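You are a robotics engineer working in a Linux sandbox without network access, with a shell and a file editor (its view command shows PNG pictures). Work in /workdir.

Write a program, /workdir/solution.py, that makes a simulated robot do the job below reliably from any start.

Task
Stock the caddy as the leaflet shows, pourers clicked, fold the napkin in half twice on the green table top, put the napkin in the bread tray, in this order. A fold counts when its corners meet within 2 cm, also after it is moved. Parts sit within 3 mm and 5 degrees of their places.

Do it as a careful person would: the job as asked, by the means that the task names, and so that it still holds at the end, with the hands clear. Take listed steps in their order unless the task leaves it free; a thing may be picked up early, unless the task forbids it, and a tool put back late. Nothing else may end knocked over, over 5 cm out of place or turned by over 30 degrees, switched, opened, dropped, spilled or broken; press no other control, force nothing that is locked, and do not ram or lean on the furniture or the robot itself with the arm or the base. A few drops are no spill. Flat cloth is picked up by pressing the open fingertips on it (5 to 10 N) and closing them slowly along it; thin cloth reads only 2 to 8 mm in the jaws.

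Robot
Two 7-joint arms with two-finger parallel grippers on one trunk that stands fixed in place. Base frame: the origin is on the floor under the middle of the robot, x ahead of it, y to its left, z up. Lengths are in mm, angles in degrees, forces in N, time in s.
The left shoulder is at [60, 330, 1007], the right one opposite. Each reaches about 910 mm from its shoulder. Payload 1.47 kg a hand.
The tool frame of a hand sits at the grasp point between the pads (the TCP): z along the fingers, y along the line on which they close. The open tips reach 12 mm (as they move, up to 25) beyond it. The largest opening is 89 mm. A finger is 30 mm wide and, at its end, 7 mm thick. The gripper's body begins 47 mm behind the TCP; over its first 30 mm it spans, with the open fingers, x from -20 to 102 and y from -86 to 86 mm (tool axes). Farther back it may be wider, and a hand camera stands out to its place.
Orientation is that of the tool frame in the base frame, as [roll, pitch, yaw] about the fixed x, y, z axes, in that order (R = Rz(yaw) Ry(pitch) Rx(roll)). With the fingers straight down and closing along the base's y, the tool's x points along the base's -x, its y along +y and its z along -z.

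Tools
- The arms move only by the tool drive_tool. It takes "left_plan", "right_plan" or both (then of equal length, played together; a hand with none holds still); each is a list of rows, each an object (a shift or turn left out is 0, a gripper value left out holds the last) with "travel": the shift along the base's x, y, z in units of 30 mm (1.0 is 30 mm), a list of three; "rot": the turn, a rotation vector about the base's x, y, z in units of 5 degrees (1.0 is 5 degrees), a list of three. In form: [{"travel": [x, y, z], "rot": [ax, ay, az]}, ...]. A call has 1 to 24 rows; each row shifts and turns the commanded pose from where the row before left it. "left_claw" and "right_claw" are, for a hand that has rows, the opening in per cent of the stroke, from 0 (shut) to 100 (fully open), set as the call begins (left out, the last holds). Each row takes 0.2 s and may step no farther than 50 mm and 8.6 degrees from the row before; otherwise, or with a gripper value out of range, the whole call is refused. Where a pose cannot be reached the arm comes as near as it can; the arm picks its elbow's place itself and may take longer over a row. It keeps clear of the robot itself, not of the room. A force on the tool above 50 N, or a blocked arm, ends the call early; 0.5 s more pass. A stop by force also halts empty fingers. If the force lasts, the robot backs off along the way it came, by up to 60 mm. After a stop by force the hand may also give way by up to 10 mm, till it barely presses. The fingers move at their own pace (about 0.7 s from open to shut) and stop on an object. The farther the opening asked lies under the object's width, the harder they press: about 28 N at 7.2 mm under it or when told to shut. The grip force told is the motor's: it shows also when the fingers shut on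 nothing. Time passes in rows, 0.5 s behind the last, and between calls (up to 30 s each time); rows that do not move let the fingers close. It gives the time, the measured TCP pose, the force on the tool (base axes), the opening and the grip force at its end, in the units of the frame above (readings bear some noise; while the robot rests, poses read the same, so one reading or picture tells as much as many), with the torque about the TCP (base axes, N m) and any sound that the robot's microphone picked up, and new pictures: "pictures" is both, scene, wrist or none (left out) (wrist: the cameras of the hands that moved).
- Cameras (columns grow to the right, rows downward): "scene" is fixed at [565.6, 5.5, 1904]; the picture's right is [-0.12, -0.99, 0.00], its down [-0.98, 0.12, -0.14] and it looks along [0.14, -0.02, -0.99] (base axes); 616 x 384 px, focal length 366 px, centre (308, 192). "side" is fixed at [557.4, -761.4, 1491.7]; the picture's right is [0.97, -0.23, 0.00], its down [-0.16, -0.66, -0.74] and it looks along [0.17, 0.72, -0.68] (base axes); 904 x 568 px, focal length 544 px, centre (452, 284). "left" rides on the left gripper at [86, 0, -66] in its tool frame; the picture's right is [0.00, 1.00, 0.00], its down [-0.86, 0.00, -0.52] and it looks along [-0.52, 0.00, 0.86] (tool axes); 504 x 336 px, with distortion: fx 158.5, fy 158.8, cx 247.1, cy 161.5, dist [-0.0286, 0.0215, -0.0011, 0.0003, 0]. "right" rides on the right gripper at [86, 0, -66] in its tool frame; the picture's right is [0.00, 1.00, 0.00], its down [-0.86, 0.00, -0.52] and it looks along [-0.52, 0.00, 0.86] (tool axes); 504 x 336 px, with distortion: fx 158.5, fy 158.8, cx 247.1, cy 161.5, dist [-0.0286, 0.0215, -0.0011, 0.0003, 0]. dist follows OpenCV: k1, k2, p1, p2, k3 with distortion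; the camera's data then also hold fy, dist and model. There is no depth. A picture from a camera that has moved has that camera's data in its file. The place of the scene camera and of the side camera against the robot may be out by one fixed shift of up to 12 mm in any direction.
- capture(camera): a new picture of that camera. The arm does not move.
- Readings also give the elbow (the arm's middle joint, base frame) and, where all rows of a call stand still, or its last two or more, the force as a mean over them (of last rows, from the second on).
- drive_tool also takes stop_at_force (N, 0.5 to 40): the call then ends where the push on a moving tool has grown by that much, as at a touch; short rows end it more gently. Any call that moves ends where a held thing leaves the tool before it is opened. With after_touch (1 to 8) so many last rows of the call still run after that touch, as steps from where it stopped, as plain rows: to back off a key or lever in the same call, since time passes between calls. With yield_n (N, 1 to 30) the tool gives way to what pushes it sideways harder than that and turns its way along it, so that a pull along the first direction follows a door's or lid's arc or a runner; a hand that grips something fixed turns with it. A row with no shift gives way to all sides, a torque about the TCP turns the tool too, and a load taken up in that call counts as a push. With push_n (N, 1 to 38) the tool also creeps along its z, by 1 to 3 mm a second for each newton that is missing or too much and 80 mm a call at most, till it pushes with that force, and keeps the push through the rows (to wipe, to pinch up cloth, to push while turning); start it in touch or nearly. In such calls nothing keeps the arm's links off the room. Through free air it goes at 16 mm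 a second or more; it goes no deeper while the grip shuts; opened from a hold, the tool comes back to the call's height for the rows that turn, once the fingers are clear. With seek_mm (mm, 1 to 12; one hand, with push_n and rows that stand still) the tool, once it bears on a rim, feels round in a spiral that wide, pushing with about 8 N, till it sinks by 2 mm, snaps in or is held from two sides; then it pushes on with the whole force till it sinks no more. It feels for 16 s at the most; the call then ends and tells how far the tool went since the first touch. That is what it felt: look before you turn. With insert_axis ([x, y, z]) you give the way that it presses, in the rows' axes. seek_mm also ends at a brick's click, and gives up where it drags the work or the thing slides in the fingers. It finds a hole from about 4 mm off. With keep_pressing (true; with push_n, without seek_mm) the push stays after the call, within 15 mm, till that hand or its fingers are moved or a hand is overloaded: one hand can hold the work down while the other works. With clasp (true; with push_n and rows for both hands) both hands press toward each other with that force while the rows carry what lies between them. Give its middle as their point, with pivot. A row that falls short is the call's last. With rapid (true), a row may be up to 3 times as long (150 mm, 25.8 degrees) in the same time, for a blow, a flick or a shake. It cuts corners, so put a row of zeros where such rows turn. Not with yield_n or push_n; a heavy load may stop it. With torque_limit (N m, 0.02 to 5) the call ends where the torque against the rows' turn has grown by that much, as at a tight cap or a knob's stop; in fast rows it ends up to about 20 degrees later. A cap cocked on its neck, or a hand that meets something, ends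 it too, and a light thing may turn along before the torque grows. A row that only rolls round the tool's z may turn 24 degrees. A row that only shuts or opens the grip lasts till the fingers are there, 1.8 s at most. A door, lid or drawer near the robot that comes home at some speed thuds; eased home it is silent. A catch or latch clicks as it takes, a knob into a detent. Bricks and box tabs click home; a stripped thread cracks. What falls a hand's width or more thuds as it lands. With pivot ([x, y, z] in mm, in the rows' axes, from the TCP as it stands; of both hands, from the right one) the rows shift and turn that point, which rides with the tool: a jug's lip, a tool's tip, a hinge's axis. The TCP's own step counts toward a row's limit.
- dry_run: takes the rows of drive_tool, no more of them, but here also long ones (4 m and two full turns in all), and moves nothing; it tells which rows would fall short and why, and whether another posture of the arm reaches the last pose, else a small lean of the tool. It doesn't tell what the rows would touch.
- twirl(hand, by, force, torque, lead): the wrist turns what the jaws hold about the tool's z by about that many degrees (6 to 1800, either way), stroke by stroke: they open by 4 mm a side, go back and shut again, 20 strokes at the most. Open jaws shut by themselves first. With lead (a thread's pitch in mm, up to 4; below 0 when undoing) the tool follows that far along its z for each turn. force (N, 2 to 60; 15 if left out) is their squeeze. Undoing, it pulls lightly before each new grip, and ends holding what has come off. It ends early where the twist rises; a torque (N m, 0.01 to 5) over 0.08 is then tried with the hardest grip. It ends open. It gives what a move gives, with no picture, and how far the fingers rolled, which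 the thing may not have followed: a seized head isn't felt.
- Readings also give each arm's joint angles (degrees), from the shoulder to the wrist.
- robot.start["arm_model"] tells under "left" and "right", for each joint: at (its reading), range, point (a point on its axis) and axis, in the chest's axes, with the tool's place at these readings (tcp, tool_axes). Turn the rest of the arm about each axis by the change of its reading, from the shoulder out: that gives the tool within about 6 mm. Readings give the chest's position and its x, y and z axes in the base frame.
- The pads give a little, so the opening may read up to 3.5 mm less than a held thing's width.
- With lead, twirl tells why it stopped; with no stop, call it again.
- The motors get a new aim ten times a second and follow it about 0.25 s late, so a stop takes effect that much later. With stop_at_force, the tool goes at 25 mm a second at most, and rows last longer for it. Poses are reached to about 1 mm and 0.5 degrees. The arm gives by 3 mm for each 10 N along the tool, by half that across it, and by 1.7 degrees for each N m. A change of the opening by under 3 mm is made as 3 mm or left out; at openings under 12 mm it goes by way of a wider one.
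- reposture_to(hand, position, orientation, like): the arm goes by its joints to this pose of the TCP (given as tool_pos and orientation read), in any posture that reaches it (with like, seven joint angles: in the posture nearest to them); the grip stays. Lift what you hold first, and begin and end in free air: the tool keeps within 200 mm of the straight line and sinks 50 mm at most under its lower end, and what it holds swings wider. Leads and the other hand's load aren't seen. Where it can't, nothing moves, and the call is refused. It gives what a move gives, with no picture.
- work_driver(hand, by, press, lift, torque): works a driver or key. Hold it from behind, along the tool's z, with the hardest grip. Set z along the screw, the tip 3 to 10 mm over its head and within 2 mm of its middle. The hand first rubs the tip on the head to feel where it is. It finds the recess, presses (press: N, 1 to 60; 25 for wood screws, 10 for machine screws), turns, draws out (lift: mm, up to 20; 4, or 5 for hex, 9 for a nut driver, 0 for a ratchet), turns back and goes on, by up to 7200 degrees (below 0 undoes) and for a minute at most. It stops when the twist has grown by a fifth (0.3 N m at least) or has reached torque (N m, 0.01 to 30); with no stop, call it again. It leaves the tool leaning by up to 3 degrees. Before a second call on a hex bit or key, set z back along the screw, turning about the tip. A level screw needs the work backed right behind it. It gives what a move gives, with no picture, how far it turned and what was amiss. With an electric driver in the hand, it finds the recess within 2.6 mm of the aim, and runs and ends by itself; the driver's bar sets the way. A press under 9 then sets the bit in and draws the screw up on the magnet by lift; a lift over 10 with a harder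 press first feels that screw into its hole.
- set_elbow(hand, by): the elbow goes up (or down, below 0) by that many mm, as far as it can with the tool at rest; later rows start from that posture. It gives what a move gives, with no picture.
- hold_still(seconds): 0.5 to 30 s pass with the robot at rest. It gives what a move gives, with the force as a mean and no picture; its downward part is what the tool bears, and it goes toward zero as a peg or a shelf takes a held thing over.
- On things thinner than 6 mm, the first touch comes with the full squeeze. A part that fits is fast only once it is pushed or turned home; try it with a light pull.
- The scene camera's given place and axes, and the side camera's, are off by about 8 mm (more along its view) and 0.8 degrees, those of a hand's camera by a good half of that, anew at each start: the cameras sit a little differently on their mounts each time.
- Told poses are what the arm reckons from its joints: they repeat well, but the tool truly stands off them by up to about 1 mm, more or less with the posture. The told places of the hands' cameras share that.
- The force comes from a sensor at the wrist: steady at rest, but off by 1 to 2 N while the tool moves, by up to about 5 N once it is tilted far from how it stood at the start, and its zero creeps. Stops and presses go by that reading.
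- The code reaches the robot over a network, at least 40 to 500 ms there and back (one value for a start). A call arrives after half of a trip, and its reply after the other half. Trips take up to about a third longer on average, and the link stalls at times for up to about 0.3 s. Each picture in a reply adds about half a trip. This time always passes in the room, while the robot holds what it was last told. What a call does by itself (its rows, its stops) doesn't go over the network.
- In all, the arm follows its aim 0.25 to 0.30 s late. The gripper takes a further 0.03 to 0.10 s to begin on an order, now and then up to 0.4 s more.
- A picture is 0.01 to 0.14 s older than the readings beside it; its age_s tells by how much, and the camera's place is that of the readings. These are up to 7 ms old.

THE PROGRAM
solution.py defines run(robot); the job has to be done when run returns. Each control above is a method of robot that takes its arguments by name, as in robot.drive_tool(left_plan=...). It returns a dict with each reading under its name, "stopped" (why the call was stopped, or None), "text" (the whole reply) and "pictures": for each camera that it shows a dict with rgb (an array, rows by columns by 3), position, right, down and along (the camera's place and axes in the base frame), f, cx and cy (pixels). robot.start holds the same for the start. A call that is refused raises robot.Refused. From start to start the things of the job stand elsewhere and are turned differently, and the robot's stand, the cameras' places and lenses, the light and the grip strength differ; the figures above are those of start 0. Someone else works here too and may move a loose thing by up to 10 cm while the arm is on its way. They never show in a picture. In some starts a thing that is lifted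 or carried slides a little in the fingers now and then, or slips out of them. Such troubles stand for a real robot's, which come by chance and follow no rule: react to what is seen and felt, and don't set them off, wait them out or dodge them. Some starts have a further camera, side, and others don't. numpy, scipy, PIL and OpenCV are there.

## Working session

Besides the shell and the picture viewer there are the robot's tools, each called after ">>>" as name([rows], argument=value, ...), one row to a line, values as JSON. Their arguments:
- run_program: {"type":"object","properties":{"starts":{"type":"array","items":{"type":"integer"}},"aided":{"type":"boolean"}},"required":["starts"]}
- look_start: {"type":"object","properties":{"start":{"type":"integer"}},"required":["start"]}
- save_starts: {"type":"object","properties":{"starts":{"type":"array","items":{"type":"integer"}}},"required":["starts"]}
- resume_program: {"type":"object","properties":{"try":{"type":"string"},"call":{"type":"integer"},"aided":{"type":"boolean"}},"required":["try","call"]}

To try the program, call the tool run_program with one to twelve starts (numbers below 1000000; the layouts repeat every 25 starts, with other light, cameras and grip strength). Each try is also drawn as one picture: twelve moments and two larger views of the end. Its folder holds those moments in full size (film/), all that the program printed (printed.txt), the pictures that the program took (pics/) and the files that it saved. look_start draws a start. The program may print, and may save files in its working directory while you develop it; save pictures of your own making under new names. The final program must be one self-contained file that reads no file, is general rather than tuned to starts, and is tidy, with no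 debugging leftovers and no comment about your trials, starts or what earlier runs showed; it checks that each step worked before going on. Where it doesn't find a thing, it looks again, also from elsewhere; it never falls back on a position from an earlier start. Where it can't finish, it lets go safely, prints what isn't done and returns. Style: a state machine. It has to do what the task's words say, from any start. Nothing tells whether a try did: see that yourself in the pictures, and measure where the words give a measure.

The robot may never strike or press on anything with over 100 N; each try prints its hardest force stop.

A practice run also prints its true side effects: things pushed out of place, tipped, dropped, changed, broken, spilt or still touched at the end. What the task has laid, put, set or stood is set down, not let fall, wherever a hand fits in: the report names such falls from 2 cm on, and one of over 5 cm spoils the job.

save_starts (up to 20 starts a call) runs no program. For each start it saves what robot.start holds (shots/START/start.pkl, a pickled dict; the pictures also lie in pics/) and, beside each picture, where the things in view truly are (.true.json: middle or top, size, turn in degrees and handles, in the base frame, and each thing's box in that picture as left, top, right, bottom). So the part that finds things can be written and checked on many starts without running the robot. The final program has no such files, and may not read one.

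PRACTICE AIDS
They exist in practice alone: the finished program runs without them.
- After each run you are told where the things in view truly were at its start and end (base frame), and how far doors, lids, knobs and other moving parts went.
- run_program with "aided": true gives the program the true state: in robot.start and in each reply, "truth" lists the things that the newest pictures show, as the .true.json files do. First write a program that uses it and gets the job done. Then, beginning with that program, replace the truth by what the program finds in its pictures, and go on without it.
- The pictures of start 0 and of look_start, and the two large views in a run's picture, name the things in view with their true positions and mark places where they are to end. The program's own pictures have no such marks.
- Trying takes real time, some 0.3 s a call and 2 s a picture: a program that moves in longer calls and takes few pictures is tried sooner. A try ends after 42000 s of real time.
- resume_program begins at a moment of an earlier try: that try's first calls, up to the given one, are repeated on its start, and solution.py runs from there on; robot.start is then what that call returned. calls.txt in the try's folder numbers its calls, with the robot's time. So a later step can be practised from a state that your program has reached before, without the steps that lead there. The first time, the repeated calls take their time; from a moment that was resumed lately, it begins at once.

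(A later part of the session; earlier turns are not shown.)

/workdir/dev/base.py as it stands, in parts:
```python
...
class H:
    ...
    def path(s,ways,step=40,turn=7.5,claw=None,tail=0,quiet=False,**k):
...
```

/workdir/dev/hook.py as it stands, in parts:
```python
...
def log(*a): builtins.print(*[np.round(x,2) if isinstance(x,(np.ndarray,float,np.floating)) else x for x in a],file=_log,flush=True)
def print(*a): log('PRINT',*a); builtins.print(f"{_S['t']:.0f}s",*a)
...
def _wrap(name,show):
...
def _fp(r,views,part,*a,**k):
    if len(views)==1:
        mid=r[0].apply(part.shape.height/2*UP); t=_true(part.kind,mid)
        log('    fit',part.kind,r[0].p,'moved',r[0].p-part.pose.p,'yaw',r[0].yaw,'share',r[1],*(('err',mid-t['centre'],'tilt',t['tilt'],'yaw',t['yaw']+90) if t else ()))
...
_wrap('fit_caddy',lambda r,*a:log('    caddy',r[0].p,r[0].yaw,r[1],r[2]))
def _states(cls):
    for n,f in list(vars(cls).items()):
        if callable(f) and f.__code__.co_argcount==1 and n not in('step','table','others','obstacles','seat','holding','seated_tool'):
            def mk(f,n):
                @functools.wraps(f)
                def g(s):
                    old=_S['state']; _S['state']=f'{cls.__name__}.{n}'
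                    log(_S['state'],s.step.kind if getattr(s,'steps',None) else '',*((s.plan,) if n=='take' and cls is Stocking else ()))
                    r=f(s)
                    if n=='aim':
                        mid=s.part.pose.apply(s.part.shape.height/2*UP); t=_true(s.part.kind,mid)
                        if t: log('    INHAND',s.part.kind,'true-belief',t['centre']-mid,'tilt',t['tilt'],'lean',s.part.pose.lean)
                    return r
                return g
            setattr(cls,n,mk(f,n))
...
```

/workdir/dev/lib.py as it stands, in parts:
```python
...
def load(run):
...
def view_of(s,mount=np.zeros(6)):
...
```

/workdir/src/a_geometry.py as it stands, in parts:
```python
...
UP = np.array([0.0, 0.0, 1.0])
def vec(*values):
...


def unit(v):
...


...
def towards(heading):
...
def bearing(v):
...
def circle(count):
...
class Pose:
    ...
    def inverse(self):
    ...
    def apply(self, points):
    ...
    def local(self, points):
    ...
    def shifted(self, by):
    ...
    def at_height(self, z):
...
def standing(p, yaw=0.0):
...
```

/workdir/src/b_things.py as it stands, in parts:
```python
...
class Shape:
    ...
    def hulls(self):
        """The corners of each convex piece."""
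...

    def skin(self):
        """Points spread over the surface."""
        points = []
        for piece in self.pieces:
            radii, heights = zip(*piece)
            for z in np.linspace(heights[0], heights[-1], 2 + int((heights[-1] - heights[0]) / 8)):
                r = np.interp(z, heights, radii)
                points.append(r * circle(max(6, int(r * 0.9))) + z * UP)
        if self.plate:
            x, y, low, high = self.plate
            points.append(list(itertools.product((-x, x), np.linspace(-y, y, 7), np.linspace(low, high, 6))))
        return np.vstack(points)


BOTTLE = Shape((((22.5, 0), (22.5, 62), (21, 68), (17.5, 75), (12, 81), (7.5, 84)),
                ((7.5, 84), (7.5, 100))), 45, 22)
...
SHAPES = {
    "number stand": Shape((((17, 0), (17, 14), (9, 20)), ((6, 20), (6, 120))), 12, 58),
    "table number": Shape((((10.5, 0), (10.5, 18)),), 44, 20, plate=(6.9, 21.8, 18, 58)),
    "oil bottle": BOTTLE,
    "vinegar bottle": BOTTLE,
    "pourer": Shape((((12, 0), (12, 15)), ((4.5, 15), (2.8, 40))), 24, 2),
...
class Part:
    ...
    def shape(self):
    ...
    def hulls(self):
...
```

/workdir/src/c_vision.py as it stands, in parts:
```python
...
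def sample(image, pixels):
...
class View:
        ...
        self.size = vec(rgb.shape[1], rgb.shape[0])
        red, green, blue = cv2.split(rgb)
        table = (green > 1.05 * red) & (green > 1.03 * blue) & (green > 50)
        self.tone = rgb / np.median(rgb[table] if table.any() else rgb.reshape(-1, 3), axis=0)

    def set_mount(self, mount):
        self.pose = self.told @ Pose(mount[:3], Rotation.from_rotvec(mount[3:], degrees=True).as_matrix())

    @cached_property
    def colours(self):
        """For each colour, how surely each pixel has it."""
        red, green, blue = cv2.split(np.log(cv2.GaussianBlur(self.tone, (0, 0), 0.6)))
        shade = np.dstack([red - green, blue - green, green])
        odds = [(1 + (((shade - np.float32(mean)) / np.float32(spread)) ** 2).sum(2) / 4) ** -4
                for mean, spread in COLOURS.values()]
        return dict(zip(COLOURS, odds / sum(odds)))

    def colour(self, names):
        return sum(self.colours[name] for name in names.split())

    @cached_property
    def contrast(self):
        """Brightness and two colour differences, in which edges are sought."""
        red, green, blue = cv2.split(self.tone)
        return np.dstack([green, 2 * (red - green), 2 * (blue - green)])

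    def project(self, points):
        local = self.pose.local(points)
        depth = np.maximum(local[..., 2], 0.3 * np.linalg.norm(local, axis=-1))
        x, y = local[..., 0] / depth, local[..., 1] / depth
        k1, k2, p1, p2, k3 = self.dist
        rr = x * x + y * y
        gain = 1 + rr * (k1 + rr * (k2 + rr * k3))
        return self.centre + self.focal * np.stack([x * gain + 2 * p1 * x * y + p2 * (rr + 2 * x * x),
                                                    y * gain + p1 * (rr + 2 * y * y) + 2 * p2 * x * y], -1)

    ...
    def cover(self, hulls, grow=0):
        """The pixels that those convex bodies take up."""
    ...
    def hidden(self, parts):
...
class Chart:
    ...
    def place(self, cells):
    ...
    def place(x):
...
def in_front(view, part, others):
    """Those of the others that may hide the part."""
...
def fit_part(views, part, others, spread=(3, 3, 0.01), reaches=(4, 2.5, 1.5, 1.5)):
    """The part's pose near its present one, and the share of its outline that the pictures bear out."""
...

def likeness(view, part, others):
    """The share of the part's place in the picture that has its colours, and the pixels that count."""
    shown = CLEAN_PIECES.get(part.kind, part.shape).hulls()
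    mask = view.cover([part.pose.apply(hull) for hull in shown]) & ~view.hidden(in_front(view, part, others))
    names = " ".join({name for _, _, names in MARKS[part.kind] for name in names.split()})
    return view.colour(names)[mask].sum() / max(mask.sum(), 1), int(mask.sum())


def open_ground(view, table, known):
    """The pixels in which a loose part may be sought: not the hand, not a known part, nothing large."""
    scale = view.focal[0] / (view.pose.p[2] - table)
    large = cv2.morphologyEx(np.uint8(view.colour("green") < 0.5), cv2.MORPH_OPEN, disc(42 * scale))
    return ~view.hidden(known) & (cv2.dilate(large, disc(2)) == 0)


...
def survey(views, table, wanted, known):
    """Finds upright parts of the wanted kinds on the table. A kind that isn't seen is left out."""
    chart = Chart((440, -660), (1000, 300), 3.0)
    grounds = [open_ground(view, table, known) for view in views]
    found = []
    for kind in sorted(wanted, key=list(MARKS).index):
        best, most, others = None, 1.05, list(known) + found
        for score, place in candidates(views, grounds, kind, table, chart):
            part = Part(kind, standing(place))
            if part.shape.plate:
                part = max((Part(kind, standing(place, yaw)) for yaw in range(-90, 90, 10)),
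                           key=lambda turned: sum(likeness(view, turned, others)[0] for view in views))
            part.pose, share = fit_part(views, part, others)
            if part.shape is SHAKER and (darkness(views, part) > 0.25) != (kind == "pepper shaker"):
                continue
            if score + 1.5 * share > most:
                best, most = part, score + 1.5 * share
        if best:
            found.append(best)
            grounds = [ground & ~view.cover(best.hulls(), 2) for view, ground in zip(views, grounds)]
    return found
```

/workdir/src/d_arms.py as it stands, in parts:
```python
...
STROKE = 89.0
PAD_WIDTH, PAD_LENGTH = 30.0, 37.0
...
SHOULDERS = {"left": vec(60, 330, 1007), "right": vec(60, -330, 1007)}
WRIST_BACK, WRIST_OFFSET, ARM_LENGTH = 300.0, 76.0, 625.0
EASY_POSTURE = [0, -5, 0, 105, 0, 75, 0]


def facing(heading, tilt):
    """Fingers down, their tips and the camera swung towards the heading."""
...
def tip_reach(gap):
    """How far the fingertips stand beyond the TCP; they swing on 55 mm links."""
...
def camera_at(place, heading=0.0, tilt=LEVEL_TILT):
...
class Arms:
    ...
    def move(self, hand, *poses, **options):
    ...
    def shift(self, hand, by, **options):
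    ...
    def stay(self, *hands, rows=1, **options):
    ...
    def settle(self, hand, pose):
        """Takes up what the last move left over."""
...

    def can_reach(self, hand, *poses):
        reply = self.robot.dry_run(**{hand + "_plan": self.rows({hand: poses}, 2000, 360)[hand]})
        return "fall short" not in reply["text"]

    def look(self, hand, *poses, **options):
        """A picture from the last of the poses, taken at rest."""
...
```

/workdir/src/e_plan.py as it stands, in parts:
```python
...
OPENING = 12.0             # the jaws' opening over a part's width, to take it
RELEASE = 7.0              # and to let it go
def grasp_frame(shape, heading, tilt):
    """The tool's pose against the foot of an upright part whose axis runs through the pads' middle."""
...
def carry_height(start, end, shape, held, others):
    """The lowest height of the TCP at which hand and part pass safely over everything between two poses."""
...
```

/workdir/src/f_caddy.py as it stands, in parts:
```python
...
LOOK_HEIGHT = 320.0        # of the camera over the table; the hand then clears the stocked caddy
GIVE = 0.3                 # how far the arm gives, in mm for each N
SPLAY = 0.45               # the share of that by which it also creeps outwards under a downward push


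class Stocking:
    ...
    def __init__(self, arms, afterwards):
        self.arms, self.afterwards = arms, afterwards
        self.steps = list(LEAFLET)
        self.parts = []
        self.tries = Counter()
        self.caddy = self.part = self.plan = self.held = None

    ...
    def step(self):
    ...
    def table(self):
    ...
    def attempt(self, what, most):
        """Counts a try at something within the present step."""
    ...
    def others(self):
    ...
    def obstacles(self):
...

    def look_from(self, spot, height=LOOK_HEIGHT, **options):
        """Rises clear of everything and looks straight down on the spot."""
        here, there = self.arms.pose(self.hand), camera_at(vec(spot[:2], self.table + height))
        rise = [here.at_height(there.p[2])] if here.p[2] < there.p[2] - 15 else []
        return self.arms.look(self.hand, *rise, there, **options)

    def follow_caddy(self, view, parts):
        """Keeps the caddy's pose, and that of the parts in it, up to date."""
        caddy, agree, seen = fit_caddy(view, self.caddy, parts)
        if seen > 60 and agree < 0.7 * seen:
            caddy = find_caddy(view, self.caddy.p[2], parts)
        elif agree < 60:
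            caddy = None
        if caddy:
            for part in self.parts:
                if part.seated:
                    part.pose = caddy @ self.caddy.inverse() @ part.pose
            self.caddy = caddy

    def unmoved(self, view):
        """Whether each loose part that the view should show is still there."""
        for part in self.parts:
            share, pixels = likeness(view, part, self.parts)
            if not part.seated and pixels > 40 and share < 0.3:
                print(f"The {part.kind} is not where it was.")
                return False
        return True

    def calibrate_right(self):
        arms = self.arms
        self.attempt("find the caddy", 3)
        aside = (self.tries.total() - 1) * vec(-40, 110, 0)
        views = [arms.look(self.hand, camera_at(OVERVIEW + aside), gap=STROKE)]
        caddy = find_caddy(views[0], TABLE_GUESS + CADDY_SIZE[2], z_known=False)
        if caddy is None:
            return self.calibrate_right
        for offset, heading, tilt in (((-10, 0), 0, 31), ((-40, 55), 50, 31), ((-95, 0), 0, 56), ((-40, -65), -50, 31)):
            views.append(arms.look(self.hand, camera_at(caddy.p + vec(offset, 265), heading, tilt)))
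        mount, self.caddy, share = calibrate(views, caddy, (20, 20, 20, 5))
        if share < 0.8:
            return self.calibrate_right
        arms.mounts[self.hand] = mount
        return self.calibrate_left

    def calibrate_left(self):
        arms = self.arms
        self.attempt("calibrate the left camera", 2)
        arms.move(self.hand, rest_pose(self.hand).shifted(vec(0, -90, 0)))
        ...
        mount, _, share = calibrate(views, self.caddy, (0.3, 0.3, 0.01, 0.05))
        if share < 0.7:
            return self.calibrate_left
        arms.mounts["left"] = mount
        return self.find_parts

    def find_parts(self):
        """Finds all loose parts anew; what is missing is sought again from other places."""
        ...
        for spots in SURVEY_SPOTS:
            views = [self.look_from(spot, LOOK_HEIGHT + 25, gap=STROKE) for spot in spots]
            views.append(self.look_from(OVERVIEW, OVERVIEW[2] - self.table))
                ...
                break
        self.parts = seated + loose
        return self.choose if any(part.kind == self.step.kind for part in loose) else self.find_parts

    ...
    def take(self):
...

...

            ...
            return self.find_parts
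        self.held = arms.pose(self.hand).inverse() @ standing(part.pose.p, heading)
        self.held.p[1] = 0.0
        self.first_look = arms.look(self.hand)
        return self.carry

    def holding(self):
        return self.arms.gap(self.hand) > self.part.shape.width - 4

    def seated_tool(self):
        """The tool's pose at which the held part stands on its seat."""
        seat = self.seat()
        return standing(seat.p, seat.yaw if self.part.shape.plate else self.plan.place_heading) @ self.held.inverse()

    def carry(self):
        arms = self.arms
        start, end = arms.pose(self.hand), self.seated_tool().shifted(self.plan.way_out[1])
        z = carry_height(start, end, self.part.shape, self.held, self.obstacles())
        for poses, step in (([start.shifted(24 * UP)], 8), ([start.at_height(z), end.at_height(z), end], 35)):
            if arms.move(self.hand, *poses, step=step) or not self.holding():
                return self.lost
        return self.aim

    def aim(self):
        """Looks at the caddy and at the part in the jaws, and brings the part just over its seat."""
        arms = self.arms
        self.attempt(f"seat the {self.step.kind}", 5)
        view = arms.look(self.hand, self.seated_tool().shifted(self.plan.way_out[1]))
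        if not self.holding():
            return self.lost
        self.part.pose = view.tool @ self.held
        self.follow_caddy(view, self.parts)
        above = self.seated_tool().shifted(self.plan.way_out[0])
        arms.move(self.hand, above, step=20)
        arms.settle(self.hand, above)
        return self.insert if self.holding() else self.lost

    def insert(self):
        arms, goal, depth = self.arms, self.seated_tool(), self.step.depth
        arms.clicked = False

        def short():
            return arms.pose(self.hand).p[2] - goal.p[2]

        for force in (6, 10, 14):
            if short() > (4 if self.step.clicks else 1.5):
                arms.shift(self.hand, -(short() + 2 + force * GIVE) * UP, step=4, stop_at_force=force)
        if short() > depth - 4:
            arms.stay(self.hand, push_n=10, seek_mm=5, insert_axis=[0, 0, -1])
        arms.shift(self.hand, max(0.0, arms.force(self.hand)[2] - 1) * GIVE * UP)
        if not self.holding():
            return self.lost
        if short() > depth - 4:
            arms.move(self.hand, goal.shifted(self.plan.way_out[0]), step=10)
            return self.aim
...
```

```bash
cd /workdir; python3 - <<'E'
p='src/b_things.py'; s=open(p).read()
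a=s.index('    def skin(self):\n        """Points'); b=s.index('BOTTLE = ')
s=s[:a]+'''    def skin(self, spacing=7.0):
        """Points spread over the surface."""
        def span(low, high):
            return np.linspace(low, high, 2 + int((high - low) / spacing))

        points = [list(itertools.product(span(-x, x), span(-y, y), span(low, high)))
                  for x, y, low, high in [self.plate] * bool(self.plate)]
        for piece in self.pieces:
            radii, heights = zip(*piece)
            rings = [(np.interp(z, heights, radii), z) for z in span(heights[0], heights[-1])]
            rings += [(r, heights[-1]) for r in span(0, radii[-1])[:-1]]
            points += [r * circle(4 + int(2 * np.pi * r / spacing)) + z * UP for r, z in rings]
        return np.vstack(points)


'''+s[b:]
open(p,'w').write(s)

p='src/c_vision.py'; s=open(p).read()
s=s.replace('''    def project(self, points):''','''    @cached_property
    def grain(self):
        """The direction and the clearness of the edge at each pixel, whichever of its sides is the lighter."""
        smooth = cv2.GaussianBlur(np.sqrt(self.tone), (0, 0), 0.8)
        x, y = cv2.Sobel(smooth, -1, 1, 0), cv2.Sobel(smooth, -1, 0, 1)
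        xx, xy, yy = (x * x).sum(2), (x * y).sum(2), (y * y).sum(2)
        return np.dstack([xx - yy, 2 * xy]) / (xx + yy + 0.0225)[..., None]

    def project(self, points):''')
a=s.index('def likeness'); b=s.index('def open_ground')
s=s[:a]+'''def likeness(view, part, others, names):
    """The share of the part's place in the picture that has those colours; None if little of it shows."""
    mask = view.cover(part.hulls()) & ~view.hidden(in_front(view, part, others))
    return view.colour(names)[mask].mean() if mask.sum() > 60 else None


def slide_in_jaws(first, view, shape, held):
    """How far, in its own axes, a held part has slid between two pictures; zero unless that shows clearly."""
    skin = shape.skin(0.7)
    skin = skin[np.abs(skin[:, 1]) < shape.width / 2 - 1.5] * vec(1.04, 1, 1)
    skin = skin[np.argsort(np.linalg.norm((first.tool @ held).apply(skin) - first.pose.p, axis=1))]
    pixels, nearest = np.unique(np.round(first.project((first.tool @ held).apply(skin))), axis=0, return_index=True)
    slides = np.array(list(itertools.product((0, *np.arange(-4, 4.1, 0.8)), (0,), np.arange(0, -40, -1))))
    before = sample(first.grain, pixels[None])
    after = sample(view.grain, view.project((view.tool @ held).apply(skin[nearest] + slides[:, None])))
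    match = (after * before).sum((1, 2)) / np.sqrt((after ** 2).sum((1, 2)) * (before ** 2).sum() + 1e-9)
    return slides[match.argmax()] * (match.max() > match[np.linalg.norm(slides, axis=1) < 1.5].max() + 0.15)


'''+s[b:]
s=s.replace('sum(likeness(view, turned, others)[0] for view in views)','sum(likeness(view, turned, others, "wood") or 0 for view in views)')
open(p,'w').write(s)

p='src/d_arms.py'; s=open(p).read()
s=s.replace('EASY_POSTURE = [0, -5, 0, 105, 0, 75, 0]\n','EASY_POSTURE = [0, -5, 0, 105, 0, 75, 0]\nGIVE = 1.0                 # how far the aim lies beyond the tool, in mm for each N that it pushes with\nSPLAY = 0.13               # the share of that by which the tool creeps outwards under a downward push\n')
s=s.replace('''    def can_reach(self''','''    def downwards(self, hand):
        """The way to push so that the tool presses straight down."""
        return unit(-UP - SPLAY * towards(bearing(self.pose(hand).p - SHOULDERS[hand])))

    def ease(self, hand, rise=0.0):
        """Takes the push off what the tool bears on, and rises by that much."""
        self.shift(hand, rise * UP - max(0.0, self.force(hand)[2] - 1) * GIVE * self.downwards(hand), step=10)

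    def can_reach(self''')
open(p,'w').write(s)

p='src/f_caddy.py'; s=open(p).read()
s=s.replace('''GIVE = 0.3                 # how far the arm gives, in mm for each N
SPLAY = 0.45               # the share of that by which it also creeps outwards under a downward push
''','''LIFT_OFF = 24.0
''')
s=s.replace('self.caddy = self.part = self.plan = self.held = None','self.caddy = self.part = self.plan = self.gripped = self.held = self.first_look = None')
a=s.index('    def look_from('); b=s.index('    def follow_caddy')
s=s[:a]+'''    def look_from(self, spot, height=LOOK_HEIGHT, gap=STROKE):
        """Rises clear of everything and looks straight down on the spot."""
        here, there = self.arms.pose(self.hand), camera_at(vec(spot[:2], self.table + height))
        if here.p[2] < there.p[2] - 30:
            self.arms.move(self.hand, here.at_height(there.p[2]))
        return self.arms.look(self.hand, there, gap=gap)

'''+s[b:]
a=s.index('    def unmoved('); b=s.index('    def calibrate_right')
s=s[:a]+'''    def unmoved(self, view):
        """False if the view shows bare table where a loose part should be."""
        for part in self.parts:
            if not part.seated and (likeness(view, part, self.parts, "green") or 0) > 0.8:
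                print(f"The {part.kind} is not where it was.")
                return False
        return True

'''+s[b:]
s=s.replace('if share < 0.8:\n            return self.calibrate_right','if share < 0.7:\n            return self.calibrate_right').replace('if share < 0.7:\n            return self.calibrate_left','if share < 0.6:\n            return self.calibrate_left')
s=s.replace('self.look_from(spot, LOOK_HEIGHT + 25, gap=STROKE)','self.look_from(spot, LOOK_HEIGHT + 25)')
s=s.replace('''        return self.choose if any(part.kind == self.step.kind for part in loose) else self.find_parts''','''        return self.choose if any(part.kind == self.step.kind for part in loose) or not self.part else self.check''')
s=s.replace('''            return self.find_parts
        self.attempt(f"bring''','''            return self.find_parts
        self.arms.clicked = False
        self.attempt(f"bring''')
a=s.index('        self.held = arms.pose(self.hand).inverse() @ standing'); b=s.index('    def holding')
s=s[:a]+'''        self.first_look = arms.look(self.hand)
        self.gripped = self.held = self.first_look.tool.inverse() @ standing(part.pose.p, heading)
        self.gripped.p[1] = 0.0
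        return self.lift

    def follow_part(self, view):
        """Keeps the part's pose in the jaws up to date, and gives how far it has slid down."""
        slide = slide_in_jaws(self.first_look, view, self.part.shape, self.gripped)
        self.held = self.gripped @ Pose(slide)
        self.part.pose = view.tool @ self.held
        return -slide[2]

    def lift(self):
        """Lifts the part off the table. If it doesn't come along as it should, it is set down for a new grip."""
        arms = self.arms
        arms.shift(self.hand, LIFT_OFF * UP, step=8)
        view = arms.look(self.hand)
        if not self.holding():
            return self.lost
        if self.follow_part(view) < 8:
            return self.carry
        print(f"The {self.step.kind} has slid in the jaws.")
        arms.shift(self.hand, -(LIFT_OFF + 5) * UP, step=4, stop_at_force=3)
        arms.stay(self.hand, gap=self.part.shape.width + OPENING)
        self.part.pose = standing(vec(self.part.pose.p[:2], self.table), self.part.pose.yaw)
        return self.choose

'''+s[b:]
a=s.index('    def carry(self)')
s=s[:a]+'''    def carry(self):
        arms = self.arms
        start, end = arms.pose(self.hand), self.seated_tool().shifted(self.plan.way_out[1])
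        z = carry_height(start, end, self.part.shape, self.held, self.obstacles())
        stopped = arms.move(self.hand, start.at_height(z), end.at_height(z), end, step=25)
        return self.lost if stopped or not self.holding() else self.aim

    def aim(self):
        """Looks at the caddy and at the part in the jaws, and brings the part just over its seat."""
        arms = self.arms
        self.attempt(f"seat the {self.step.kind}", 6)
        view = arms.look(self.hand, self.seated_tool().shifted(self.plan.way_out[1]))
        if not self.holding():
            return self.lost
        self.follow_part(view)
        self.follow_caddy(view, self.parts)
        above = self.seated_tool().shifted(self.plan.way_out[0])
        if arms.move(self.hand, above, step=5, stop_at_force=5):
            return self.aim if self.holding() else self.lost
        arms.settle(self.hand, above)
        return self.insert if self.holding() else self.lost

    def insert(self):
        """Lowers the part by feel. Where it bears on a rim, the hand feels round for the opening."""
        arms, goal, depth = self.arms, self.seated_tool(), self.step.depth

        def short():
            return arms.pose(self.hand).p[2] - goal.p[2]

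        for force in (6, 13):
            if short() > 1.5 and not arms.clicked:
                arms.shift(self.hand, -(short() + 8 + force * GIVE) * UP, step=4, stop_at_force=force)
        if short() > depth - 4 and self.holding():
            arms.stay(self.hand, push_n=10, seek_mm=5, insert_axis=[0, 0, -1])
        arms.ease(self.hand)
        if not self.holding():
            return self.lost
        if short() > depth - 4:
            self.follow_part(arms.look(self.hand))
            goal = self.seated_tool()
        # A part that stops short of its seat each time, however it is aimed, has slid down in the jaws unseen.
        if short() > depth - 4 + 3 * self.tries["leave the rim", len(self.steps)]:
            self.attempt("leave the rim", 3)
            arms.move(self.hand, goal.shifted(self.plan.way_out[0] + 5 * UP), step=10)
            return self.aim
        arms.stay(self.hand, gap=self.part.shape.width + RELEASE)
        foot = (arms.pose(self.hand) @ self.held).p
        self.part.pose = standing(vec(foot[:2], self.seat().p[2]), self.caddy.yaw)
        self.held = arms.pose(self.hand).inverse() @ standing(self.part.pose.p, (arms.pose(self.hand) @ self.held).yaw)
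        return self.click if self.step.clicks and not arms.clicked else self.withdraw

    def click(self):
        """Presses the pourer home with the fingertips on its cap, on both sides of the spout."""
        arms = self.arms
        self.attempt("click the pourer", 3)
        R = facing(self.plan.place_heading, self.plan.tilt)
        cap = self.part.pose.p + (self.part.shape.pieces[0][-1][1] + 2) * UP
        on_cap = Pose(cap - R @ vec(-PAD_WIDTH / 2, 0, tip_reach(13)), R)
        arms.move(self.hand, arms.pose(self.hand).at_height(on_cap.p[2] + 6), on_cap.shifted(6 * UP), step=15)
        arms.stay(self.hand, gap=13)
        arms.move(self.hand, on_cap.shifted(-10 * UP), step=3, stop_at_force=4)
        for force in (18, 28, 38):
            if not arms.clicked:
                arms.stay(self.hand, rows=3, push_n=force, insert_axis=arms.downwards(self.hand).tolist())
        if not arms.clicked:
            arms.shift(self.hand, 6 * GIVE * arms.downwards(self.hand), step=2)
        arms.ease(self.hand, rise=6)
        arms.stay(self.hand, gap=self.part.shape.width + RELEASE)
        return self.withdraw if arms.clicked else self.click

    def withdraw(self):
        here, base = self.arms.pose(self.hand), self.seated_tool()
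        way = [Pose(vec(here.p[:2], base.p[2]) + shift, here.R) for shift in self.plan.way_out]
        self.arms.move(self.hand, *[pose for pose in way if pose.p[2] > here.p[2]], step=25)
        return self.check

    def check(self):
        """Looks from above and from the front whether the part stands in its place."""
        part, seat = self.part, self.seat()
        height = max(LOOK_HEIGHT - 20, seat.p[2] + part.shape.height - self.table + 190)
        views = [self.look_from(seat.p - back * towards(seat.yaw), height) for back in (0, 110)]
        part.pose = seat
        self.follow_caddy(views[0], self.parts)
        part.pose = self.seat()
        pose, share = fit_part(views, part, self.parts, spread=(3, 3, 3))
        if share < 0.4 or np.linalg.norm(pose.p - part.pose.p) > 5:
            print(f"The {part.kind} is not in its place.")
            return self.find_parts
        part.pose = standing(vec((pose.p[:2] + part.pose.p[:2]) / 2, seat.p[2]), seat.yaw)
        if self.step.clicks and not self.arms.clicked:
            above = grasp_frame(part.shape, self.plan.place_heading, self.plan.tilt).shifted(part.pose.p)
            self.arms.move(self.hand, *[above.shifted(shift) for shift in self.plan.way_out[:0:-1]],
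                           above.shifted(30 * UP), gap=part.shape.width + RELEASE)
            return self.click
        part.seated, self.part = True, None
        self.steps.pop(0)
        return self.choose if self.steps else self.afterwards

    def lost(self):
        print(f"The {self.step.kind} has left the jaws.")
        self.arms.stay(self.hand, gap=self.part.shape.width + OPENING)
        return self.find_parts


'''
s=s.replace('''        self.parts = seated + loose
''','''        self.parts = seated + loose
''').replace('''        part.seated, self.part = True, None
''','''        self.parts = self.others() + [part]
        part.seated, self.part = True, None
''')
open(p,'w').write(s)

p='dev/hook.py'; s=open(p).read()
s=s.replace("if len(views)==1:","if len(views)<=2:")
s=s.replace("def _states(cls):","_wrap('slide_in_jaws',lambda r,*a:r.any() and log('    SLIDE',r))\ndef _states(cls):")
s=s.replace("                    r=f(s)\n","                    r=f(s)\n").replace("if n=='aim':","if n in('aim','lift') and cls is Stocking:").replace("log('    INHAND',","log('    INHAND',n,")
open(p,'w').write(s)
E
sed -i 's/^G=pickle.*/&/' /tmp/t13.py; cat > /tmp/t14.py <<'E'
import sys; sys.path.insert(0,'dev')
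from lib import *
G=pickle.load(open('/tmp/inhand.pkl','rb')); t0=time.time(); n=0
for run,kind,m,off,L in G:
    v0=view_of(L[0][0],m); sh=SHAPES[kind]
    held=v0.tool.inverse()@standing(L[0][1]+off-sh.height/2*UP,bearing(v0.tool.R[:,0])); held.p[1]=0; c0=v0.tool.local(L[0][1])
    for s,c,tilt,_ in L[1:6:3]:
        if tilt>10: continue
        v=view_of(s,m); x=slide_in_jaws(v0,v,sh,held); true=(v.tool.local(c)-c0)@held.R; n+=1
        if np.linalg.norm(true)>3.5 or x.any(): print(run[4:],kind,s[0][:3],'true',true,'est',x)
print((time.time()-t0)/n)
E
python3 /tmp/t14.py; dev/build.sh dev/hook.py; sed -n '/def choose/,/def follow_part/p' src/f_caddy.py
```

```text
start11 table number 21  true [-1.09 -1.34 -5.9 ] est [ 0.  0. -0.]
start11 oil bottle 26  true [  4.08  -0.32 -24.3 ] est [  4.   0. -32.]
start13 vinegar bottle 60  true [ 0.16 -0.69 -5.  ] est [ 0.8  0.  -7. ]
0.23312141186482196
1230 solution.py
    def choose(self):
        """Picks the part for this step, makes sure that all is as known, and plans the transfer."""
        choices = [part for part in self.parts if part.kind == self.step.kind and not part.seated]
        if not choices:
            return self.find_parts
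        self.arms.clicked = False
        self.attempt(f"bring the {self.step.kind} to its place", 6)
        view = self.look_from(choices[0].pose.p, gap=choices[0].shape.width + OPENING)
        self.follow_caddy(view, self.parts)
        if not self.unmoved(view):
            return self.find_parts
        ways = []
        for self.part in choices:
            ways += [(plan, self.part) for plan in
                     plan_transfer(self.hand, self.part, self.seat(), self.step.depth, self.obstacles())]
        for self.plan, self.part in sorted(ways, key=lambda way: -way[0].worth):
            pick = grasp_frame(self.part.shape, self.plan.pick_heading, self.plan.tilt).shifted(self.part.pose.p)
            place = grasp_frame(self.part.shape, self.plan.place_heading, self.plan.tilt).shifted(self.seat().p)
            if self.plan.room > 1 and self.arms.can_reach(self.hand, pick, place.shifted(self.plan.way_out[-1]), place):
                return self.take
        raise Trouble(f"there is no room to take the {self.step.kind}")

    def take(self):
        arms, part, shape = self.arms, self.part, self.part.shape

        def grasp():
            heading = part.pose.yaw if shape.plate else self.plan.pick_heading
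            return grasp_frame(shape, heading, self.plan.tilt).shifted(part.pose.p), heading

        hover = grasp()[0].shifted(max(shape.height - shape.grip_low + 10, 35) * UP)
        view = arms.look(self.hand, hover.at_height(arms.pose(self.hand).p[2]), hover)
        pose, share = fit_part([view], part, self.parts)
        if share < 0.45 or np.linalg.norm(pose.p - part.pose.p) > 5 or not self.unmoved(view):
            return self.find_parts
        part.pose = pose
        target, heading = grasp()
        stopped = arms.move(self.hand, target.at_height(hover.p[2]), target.shifted(5 * UP), step=20)
        if not stopped and arms.move(self.hand, target, step=5, stop_at_force=5):
            arms.shift(self.hand, 0.7 * UP)
        if arms.pose(self.hand).p[2] < target.p[2] + 4:
            arms.stay(self.hand, gap=0)
        if abs(arms.gap(self.hand) - shape.width + 1) > 3:
            arms.stay(self.hand, gap=shape.width + OPENING)
            return self.find_parts
        self.first_look = arms.look(self.hand)
        self.gripped = self.held = self.first_look.tool.inverse() @ standing(part.pose.p, heading)
        self.gripped.p[1] = 0.0
        return self.lift

    def follow_part(self, view):
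```

>>> run_program(starts=[11,13,22,61,19,3,12,17], aided=true)

```text
start 11: the program ran to its end; ended at 481 s after 297 calls; force stops 0; side effects: none; picture: runs/013_start11/film.png
truly, at the start (base frame, mm): oil bottle middle [690.0, -159.0, 790.0], turned -90.0 degrees; number stand middle [699.0, -227.0, 800.0], turned -63.0 degrees; vinegar bottle middle [693.0, -313.0, 790.0], turned -90.0 degrees; salt shaker middle [631.0, -151.0, 772.0], turned -102.0 degrees; toothpick pot middle [631.0, -311.0, 767.0], turned -120.0 degrees; pepper shaker middle [626.0, -239.0, 772.0], turned -87.0 degrees; toothpick cover middle [552.0, -262.0, 756.0], turned -89.0 degrees; table number middle [550.0, -330.0, 769.0], turned -80.0 degrees; pourer middle [620.0, -89.0, 760.0], turned -96.0 degrees; pourer middle [562.0, -108.0, 760.0], turned -123.0 degrees; napkin middle [735.0, 99.0, 740.0], its own corners [[561.0, 279.0, 741.0], [559.0, -65.0, 741.0], [900.0, -73.0, 741.0], [903.0, 270.0, 741.0]], 100% lying open; green table top top [925.0, 100.0, 740.0], turned -90.0 degrees; bread tray top [729.0, 456.0, 746.0], turned -66.0 degrees
truly, at the end (base frame, mm): oil bottle middle [840.0, -166.0, 798.0], turned -123.0 degrees; number stand middle [838.0, -225.0, 808.0], turned -73.0 degrees; vinegar bottle middle [839.0, -284.0, 798.0], turned -74.0 degrees; salt shaker middle [631.0, -151.0, 772.0], turned -102.0 degrees; toothpick pot middle [779.0, -225.0, 775.0], turned -132.0 degrees; pepper shaker middle [626.0, -239.0, 772.0], turned -87.0 degrees; toothpick cover middle [779.0, -225.0, 792.0], turned -98.0 degrees; table number middle [839.0, -225.0, 879.0], turned -89.0 degrees; pourer middle [839.0, -284.0, 858.0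], turned -83.0 degrees; pourer middle [840.0, -166.0, 858.0], turned -173.0 degrees; napkin middle [735.0, 99.0, 740.0], its own corners [[561.0, 279.0, 741.0], [559.0, -65.0, 741.0], [900.0, -73.0, 741.0], [903.0, 270.0, 741.0]], 100% lying open; green table top top [925.0, 100.0, 740.0], turned -90.0 degrees; bread tray top [729.0, 456.0, 746.0], turned -66.0 degrees; cruet caddy middle [811.0, -225.0, 751.0], turned -90.0 degrees; bread tray middle [729.0, 456.0, 757.0], turned -66.0 degrees
477s Not done: there is no room to take the salt shaker

start 13: the program ran to its end; ended at 304 s after 231 calls; force stops 0; side effects: none; picture: runs/013_start13/film.png
truly, at the start (base frame, mm): oil bottle middle [700.0, -143.0, 790.0], turned -111.0 degrees; number stand middle [684.0, -271.0, 800.0], turned -73.0 degrees; vinegar bottle middle [765.0, -389.0, 790.0], turned -76.0 degrees; salt shaker middle [609.0, -176.0, 772.0], turned -76.0 degrees; toothpick pot middle [671.0, -409.0, 767.0], turned -113.0 degrees; pepper shaker middle [695.0, -334.0, 772.0], turned -78.0 degrees; toothpick cover middle [621.0, -336.0, 756.0], turned -88.0 degrees; table number middle [597.0, -433.0, 769.0], turned -75.0 degrees; pourer middle [605.0, -88.0, 760.0], turned -118.0 degrees; pourer middle [550.0, -86.0, 760.0], turned -119.0 degrees; napkin middle [735.0, 99.0, 740.0], its own corners [[561.0, 279.0, 741.0], [559.0, -65.0, 741.0], [900.0, -73.0, 741.0], [903.0, 270.0, 741.0]], 100% lying open; green table top top [925.0, 100.0, 740.0], turned -90.0 degrees; bread tray top [677.0, 437.0, 746.0], turned -84.0 degrees
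truly, at the end (base frame, mm): oil bottle middle [838.0, -165.0, 798.0], turned -141.0 degrees; number stand middle [838.0, -226.0, 808.0], turned -78.0 degrees; vinegar bottle middle [839.0, -285.0, 798.0], turned -52.0 degrees; salt shaker middle [609.0, -176.0, 772.0], turned -76.0 degrees; toothpick pot middle [671.0, -409.0, 767.0], turned -113.0 degrees; pepper shaker middle [695.0, -334.0, 772.0], turned -78.0 degrees; toothpick cover middle [621.0, -336.0, 756.0], turned -88.0 degrees; table number middle [838.0, -226.0, 879.0], turned -90.0 degrees; pourer middle [605.0, -88.0, 760.0], turned -118.0 degrees; pourer middle [550.0, -86.0, 760.0], turned -119.0 degrees; napkin middle [735.0, 99.0, 740.0], its own corners [[561.0, 279.0, 741.0], [559.0, -65.0, 741.0], [900.0, -73.0, 741.0], [903.0, 270.0, 741.0]], 100% lying open; green table top top [925.0, 100.0, 740.0], turned -90.0 degrees; bread tray top [677.0, 437.0, 746.0], turned -84.0 degrees; cruet caddy middle [810.0, -225.0, 751.0], turned -90.0 degrees; bread tray middle [677.0, 437.0, 757.0], turned -84.0 degrees
188s The toothpick cover is not where it was.
213s The toothpick cover is not where it was.
236s The toothpick cover is not where it was.
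258s The toothpick cover is not where it was.
280s The toothpick cover is not where it was.
304s The toothpick cover is not where it was.
304s Not done: could not find the pourer

start 22: the program ran to its end; ended at 523 s after 429 calls; force stops 0; side effects: none; picture: runs/013_start22/film.png
truly, at the start (base frame, mm): oil bottle middle [679.0, -138.0, 790.0], turned -94.0 degrees; number stand middle [690.0, -244.0, 800.0], turned -118.0 degrees; vinegar bottle middle [701.0, -324.0, 790.0], turned -123.0 degrees; salt shaker middle [602.0, -106.0, 772.0], turned -82.0 degrees; toothpick pot middle [632.0, -295.0, 767.0], turned -98.0 degrees; pepper shaker middle [605.0, -195.0, 772.0], turned -95.0 degrees; toothpick cover middle [580.0, -258.0, 756.0], turned -90.0 degrees; table number middle [596.0, -360.0, 769.0], turned -99.0 degrees; pourer middle [538.0, -15.0, 760.0], turned -65.0 degrees; pourer middle [545.0, -112.0, 760.0], turned -92.0 degrees; napkin middle [735.0, 99.0, 740.0], its own corners [[561.0, 279.0, 741.0], [559.0, -65.0, 741.0], [900.0, -73.0, 741.0], [903.0, 270.0, 741.0]], 100% lying open; green table top top [925.0, 100.0, 740.0], turned -90.0 degrees; bread tray top [686.0, 449.0, 746.0], turned -59.0 degrees
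truly, at the end (base frame, mm): oil bottle middle [839.0, -164.0, 798.0], turned -129.0 degrees; number stand middle [839.0, -224.0, 808.0], turned -126.0 degrees; vinegar bottle middle [839.0, -284.0, 798.0], turned -106.0 degrees; salt shaker middle [777.0, -164.0, 780.0], turned -113.0 degrees; toothpick pot middle [778.0, -225.0, 775.0], turned -111.0 degrees; pepper shaker middle [778.0, -284.0, 780.0], turned -136.0 degrees; toothpick cover middle [778.0, -225.0, 792.0], turned -99.0 degrees; table number middle [839.0, -223.0, 879.0], turned -89.0 degrees; pourer middle [839.0, -284.0, 858.0], turned -88.0 degrees; pourer middle [839.0, -164.0, 858.0], turned -123.0 degrees; napkin middle [735.0, 99.0, 740.0], its own corners [[561.0, 279.0, 741.0], [559.0, -65.0, 741.0], [900.0, -73.0, 741.0], [903.0, 270.0, 741.0]], 100% lying open; green table top top [925.0, 100.0, 740.0], turned -90.0 degrees; bread tray top [686.0, 449.0, 746.0], turned -59.0 degrees; cruet caddy middle [810.0, -225.0, 751.0], turned -90.0 degrees; bread tray middle [686.0, 449.0, 757.0], turned -59.0 degrees
398s The pepper shaker is not in its place.
429s The pepper shaker is not in its place.
460s The pepper shaker is not in its place.

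start 61: the program ran to its end; ended at 418 s after 334 calls; force stops 0; side effects: none; picture: runs/013_start61/film.png
truly, at the start (base frame, mm): oil bottle middle [690.0, -159.0, 790.0], turned -90.0 degrees; number stand middle [699.0, -227.0, 800.0], turned -63.0 degrees; vinegar bottle middle [693.0, -313.0, 790.0], turned -90.0 degrees; salt shaker middle [631.0, -151.0, 772.0], turned -102.0 degrees; toothpick pot middle [631.0, -311.0, 767.0], turned -120.0 degrees; pepper shaker middle [626.0, -239.0, 772.0], turned -87.0 degrees; toothpick cover middle [552.0, -262.0, 756.0], turned -89.0 degrees; table number middle [550.0, -330.0, 769.0], turned -80.0 degrees; pourer middle [620.0, -89.0, 760.0], turned -96.0 degrees; pourer middle [562.0, -108.0, 760.0], turned -123.0 degrees; napkin middle [735.0, 99.0, 740.0], its own corners [[561.0, 279.0, 741.0], [559.0, -65.0, 741.0], [900.0, -73.0, 741.0], [903.0, 270.0, 741.0]], 100% lying open; green table top top [925.0, 100.0, 740.0], turned -90.0 degrees; bread tray top [729.0, 456.0, 746.0], turned -66.0 degrees
truly, at the end (base frame, mm): oil bottle middle [837.0, -164.0, 798.0], turned -123.0 degrees; number stand middle [837.0, -225.0, 808.0], turned -72.0 degrees; vinegar bottle middle [839.0, -284.0, 798.0], turned -74.0 degrees; salt shaker middle [777.0, -166.0, 780.0], turned -130.0 degrees; toothpick pot middle [777.0, -225.0, 775.0], turned -131.0 degrees; pepper shaker middle [778.0, -285.0, 780.0], turned -88.0 degrees; toothpick cover middle [776.0, -224.0, 792.0], turned -97.0 degrees; table number middle [838.0, -225.0, 879.0], turned -90.0 degrees; pourer middle [839.0, -284.0, 858.0], turned -61.0 degrees; pourer middle [837.0, -164.0, 858.0], turned -171.0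 degrees; napkin middle [735.0, 99.0, 740.0], its own corners [[561.0, 279.0, 741.0], [559.0, -65.0, 741.0], [900.0, -73.0, 741.0], [903.0, 270.0, 741.0]], 100% lying open; green table top top [925.0, 100.0, 740.0], turned -90.0 degrees; bread tray top [729.0, 456.0, 746.0], turned -66.0 degrees; cruet caddy middle [810.0, -225.0, 751.0], turned -90.0 degrees; bread tray middle [729.0, 456.0, 757.0], turned -66.0 degrees; leaflet middle [1036.0, -119.0, 873.0], turned -94.0 degrees
275s The toothpick cover is not where it was.

start 19: the program ran to its end; ended at 546 s after 471 calls; force stops 0; side effects: none; picture: runs/013_start19/film.png
truly, at the start (base frame, mm): oil bottle middle [707.0, -167.0, 790.0], turned -91.0 degrees; number stand middle [689.0, -260.0, 800.0], turned -76.0 degrees; vinegar bottle middle [716.0, -377.0, 790.0], turned -94.0 degrees; salt shaker middle [645.0, -97.0, 772.0], turned -64.0 degrees; toothpick pot middle [610.0, -215.0, 767.0], turned -88.0 degrees; pepper shaker middle [673.0, -319.0, 772.0], turned -88.0 degrees; toothpick cover middle [537.0, -256.0, 756.0], turned -93.0 degrees; table number middle [607.0, -357.0, 769.0], turned -92.0 degrees; pourer middle [588.0, -133.0, 760.0], turned -125.0 degrees; pourer middle [602.0, -269.0, 760.0], turned -55.0 degrees; napkin middle [735.0, 99.0, 740.0], its own corners [[561.0, 279.0, 741.0], [559.0, -65.0, 741.0], [900.0, -73.0, 741.0], [903.0, 270.0, 741.0]], 100% lying open; green table top top [925.0, 100.0, 740.0], turned -90.0 degrees; bread tray top [734.0, 463.0, 746.0], turned -76.0 degrees; cruet caddy middle [810.0, -225.0, 751.0], turned -90.0 degrees
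truly, at the end (base frame, mm): oil bottle middle [839.0, -166.0, 798.0], turned -123.0 degrees; number stand middle [837.0, -226.0, 808.0], turned -82.0 degrees; vinegar bottle middle [838.0, -285.0, 798.0], turned -62.0 degrees; salt shaker middle [776.0, -166.0, 780.0], turned -95.0 degrees; toothpick pot middle [776.0, -226.0, 775.0], turned -112.0 degrees; pepper shaker middle [776.0, -284.0, 780.0], turned -81.0 degrees; toothpick cover middle [776.0, -226.0, 792.0], turned -103.0 degrees; table number middle [837.0, -227.0, 879.0], turned -90.0 degrees; pourer middle [839.0, -166.0, 858.0], turned -164.0 degrees; pourer middle [838.0, -285.0, 858.0], turned -33.0 degrees; napkin middle [735.0, 99.0, 740.0], its own corners [[561.0, 279.0, 741.0], [559.0, -65.0, 741.0], [900.0, -73.0, 741.0], [903.0, 270.0, 741.0]], 100% lying open; green table top top [925.0, 100.0, 740.0], turned -90.0 degrees; bread tray top [734.0, 463.0, 746.0], turned -76.0 degrees; cruet caddy middle [810.0, -225.0, 751.0], turned -90.0 degrees; bread tray middle [734.0, 463.0, 757.0], turned -76.0 degrees
376s The pepper shaker is not in its place.
447s The pepper shaker is not in its place.
476s The pepper shaker is not in its place.
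546s The pepper shaker is not in its place.
546s Not done: could not find the pepper shaker

start 3: the program ran to its end; ended at 591 s after 460 calls; force stops 0; side effects: none; picture: runs/013_start3/film.png
truly, at the start (base frame, mm): oil bottle middle [683.0, -133.0, 790.0], turned -88.0 degrees; number stand middle [682.0, -261.0, 800.0], turned -76.0 degrees; vinegar bottle middle [764.0, -376.0, 790.0], turned -102.0 degrees; salt shaker middle [625.0, -149.0, 772.0], turned -98.0 degrees; toothpick pot middle [671.0, -358.0, 767.0], turned -83.0 degrees; pepper shaker middle [613.0, -246.0, 772.0], turned -96.0 degrees; toothpick cover middle [543.0, -240.0, 756.0], turned -103.0 degrees; table number middle [596.0, -400.0, 769.0], turned -79.0 degrees; pourer middle [627.0, -92.0, 760.0], turned -118.0 degrees; pourer middle [544.0, -128.0, 760.0], turned -58.0 degrees; napkin middle [735.0, 99.0, 740.0], its own corners [[561.0, 279.0, 741.0], [559.0, -65.0, 741.0], [900.0, -73.0, 741.0], [903.0, 270.0, 741.0]], 100% lying open; green table top top [925.0, 100.0, 740.0], turned -90.0 degrees; bread tray top [765.0, 440.0, 746.0], turned -75.0 degrees
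truly, at the end (base frame, mm): oil bottle middle [839.0, -165.0, 798.0], turned -124.0 degrees; number stand middle [837.0, -226.0, 808.0], turned -81.0 degrees; vinegar bottle middle [838.0, -286.0, 798.0], turned -81.0 degrees; salt shaker middle [778.0, -166.0, 780.0], turned -125.0 degrees; toothpick pot middle [778.0, -226.0, 775.0], turned -88.0 degrees; pepper shaker middle [776.0, -286.0, 780.0], turned -95.0 degrees; toothpick cover middle [777.0, -226.0, 792.0], turned -114.0 degrees; table number middle [838.0, -226.0, 879.0], turned -90.0 degrees; pourer middle [838.0, -286.0, 858.0], turned -17.0 degrees; pourer middle [839.0, -165.0, 858.0], turned -95.0 degrees; napkin middle [735.0, 99.0, 740.0], its own corners [[561.0, 279.0, 741.0], [559.0, -65.0, 741.0], [900.0, -73.0, 741.0], [903.0, 270.0, 741.0]], 100% lying open; green table top top [925.0, 100.0, 740.0], turned -90.0 degrees; bread tray top [765.0, 440.0, 746.0], turned -75.0 degrees; cruet caddy middle [810.0, -225.0, 751.0], turned -90.0 degrees
417s The pepper shaker is not in its place.
452s The pepper shaker is not in its place.
486s The pepper shaker is not in its place.
521s The pepper shaker is not in its place.
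557s The pepper shaker is not in its place.
591s The pepper shaker is not in its place.
591s Not done: could not find the pepper shaker

start 12: the program ran to its end; ended at 368 s after 260 calls; force stops 0; side effects: none; picture: runs/013_start12/film.png
truly, at the start (base frame, mm): oil bottle middle [707.0, -158.0, 790.0], turned -91.0 degrees; number stand middle [674.0, -245.0, 800.0], turned -104.0 degrees; vinegar bottle middle [703.0, -340.0, 790.0], turned -73.0 degrees; salt shaker middle [627.0, -130.0, 772.0], turned -107.0 degrees; toothpick pot middle [634.0, -321.0, 767.0], turned -64.0 degrees; pepper shaker middle [619.0, -231.0, 772.0], turned -94.0 degrees; toothpick cover middle [537.0, -251.0, 756.0], turned -77.0 degrees; table number middle [661.0, -436.0, 769.0], turned -93.0 degrees; pourer middle [529.0, -85.0, 760.0], turned -96.0 degrees; pourer middle [543.0, -166.0, 760.0], turned -108.0 degrees; napkin middle [735.0, 99.0, 740.0], its own corners [[561.0, 279.0, 741.0], [559.0, -65.0, 741.0], [900.0, -73.0, 741.0], [903.0, 270.0, 741.0]], 100% lying open; green table top top [925.0, 100.0, 740.0], turned -90.0 degrees; bread tray top [734.0, 454.0, 746.0], turned -95.0 degrees
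truly, at the end (base frame, mm): oil bottle middle [839.0, -165.0, 798.0], turned -121.0 degrees; number stand middle [838.0, -224.0, 808.0], turned -112.0 degrees; vinegar bottle middle [793.0, -293.0, 812.0], turned -27.0 degrees; salt shaker middle [627.0, -130.0, 772.0], turned -107.0 degrees; toothpick pot middle [634.0, -321.0, 767.0], turned -64.0 degrees; pepper shaker middle [619.0, -231.0, 772.0], turned -94.0 degrees; toothpick cover middle [537.0, -251.0, 756.0], turned -77.0 degrees; table number middle [838.0, -224.0, 879.0], turned -89.0 degrees; pourer middle [529.0, -85.0, 760.0], turned -96.0 degrees; pourer middle [543.0, -166.0, 760.0], turned -108.0 degrees; napkin middle [735.0, 99.0, 740.0], its own corners [[561.0, 279.0, 741.0], [559.0, -65.0, 741.0], [900.0, -73.0, 741.0], [903.0, 270.0, 741.0]], 100% lying open; green table top top [925.0, 100.0, 740.0], turned -90.0 degrees; bread tray top [734.0, 454.0, 746.0], turned -95.0 degrees; cruet caddy middle [810.0, -225.0, 751.0], turned -90.0 degrees; leaflet middle [1036.0, -235.0, 873.0], turned -91.0 degrees; bread tray middle [734.0, 454.0, 757.0], turned -95.0 degrees
167s The toothpick cover is not where it was.
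202s The vinegar bottle has left the jaws.
244s The vinegar bottle is not in its place.
285s The vinegar bottle is not in its place.
326s The vinegar bottle is not in its place.
367s The vinegar bottle is not in its place.
367s Not done: could not find the vinegar bottle

start 17: the program ran to its end; ended at 794 s after 520 calls; force stops 0; side effects: none; picture: runs/013_start17/film.png
truly, at the start (base frame, mm): oil bottle middle [695.0, -109.0, 790.0], turned -76.0 degrees; number stand middle [706.0, -224.0, 800.0], turned -67.0 degrees; vinegar bottle middle [687.0, -322.0, 790.0], turned -97.0 degrees; salt shaker middle [632.0, -168.0, 772.0], turned -88.0 degrees; toothpick pot middle [614.0, -329.0, 767.0], turned -100.0 degrees; pepper shaker middle [619.0, -238.0, 772.0], turned -94.0 degrees; toothpick cover middle [550.0, -249.0, 756.0], turned -86.0 degrees; table number middle [551.0, -360.0, 769.0], turned -76.0 degrees; pourer middle [625.0, -117.0, 760.0], turned -71.0 degrees; pourer middle [543.0, -99.0, 760.0], turned -125.0 degrees; napkin middle [735.0, 99.0, 740.0], its own corners [[561.0, 279.0, 741.0], [559.0, -65.0, 741.0], [900.0, -73.0, 741.0], [903.0, 270.0, 741.0]], 100% lying open; green table top top [925.0, 100.0, 740.0], turned -90.0 degrees; bread tray top [691.0, 455.0, 746.0], turned -103.0 degrees
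truly, at the end (base frame, mm): oil bottle middle [839.0, -164.0, 798.0], turned -114.0 degrees; number stand middle [837.0, -224.0, 808.0], turned -78.0 degrees; vinegar bottle middle [838.0, -284.0, 798.0], turned -80.0 degrees; salt shaker middle [778.0, -164.0, 780.0], turned -85.0 degrees; toothpick pot middle [778.0, -226.0, 775.0], turned -108.0 degrees; pepper shaker middle [777.0, -286.0, 780.0], turned -95.0 degrees; toothpick cover middle [777.0, -226.0, 792.0], turned -97.0 degrees; table number middle [838.0, -224.0, 879.0], turned -89.0 degrees; pourer middle [838.0, -284.0, 858.0], turned 17.0 degrees; pourer middle [839.0, -164.0, 858.0], turned -175.0 degrees; napkin middle [735.0, 99.0, 740.0], its own corners [[561.0, 279.0, 741.0], [559.0, -65.0, 741.0], [900.0, -73.0, 741.0], [903.0, 270.0, 741.0]], 100% lying open; green table top top [925.0, 100.0, 740.0], turned -90.0 degrees; bread tray top [691.0, 455.0, 746.0], turned -103.0 degrees; cruet caddy middle [810.0, -225.0, 751.0], turned -90.0 degrees; bread tray middle [691.0, 455.0, 757.0], turned -103.0 degrees
452s The salt shaker is not in its place.
496s The salt shaker is not in its place.
581s The pepper shaker is not in its place.
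626s The pepper shaker is not in its place.
667s The pepper shaker is not in its place.
708s The pepper shaker is not in its place.
751s The pepper shaker is not in its place.
794s The pepper shaker is not in its place.
794s Not done: could not find the pepper shaker
```

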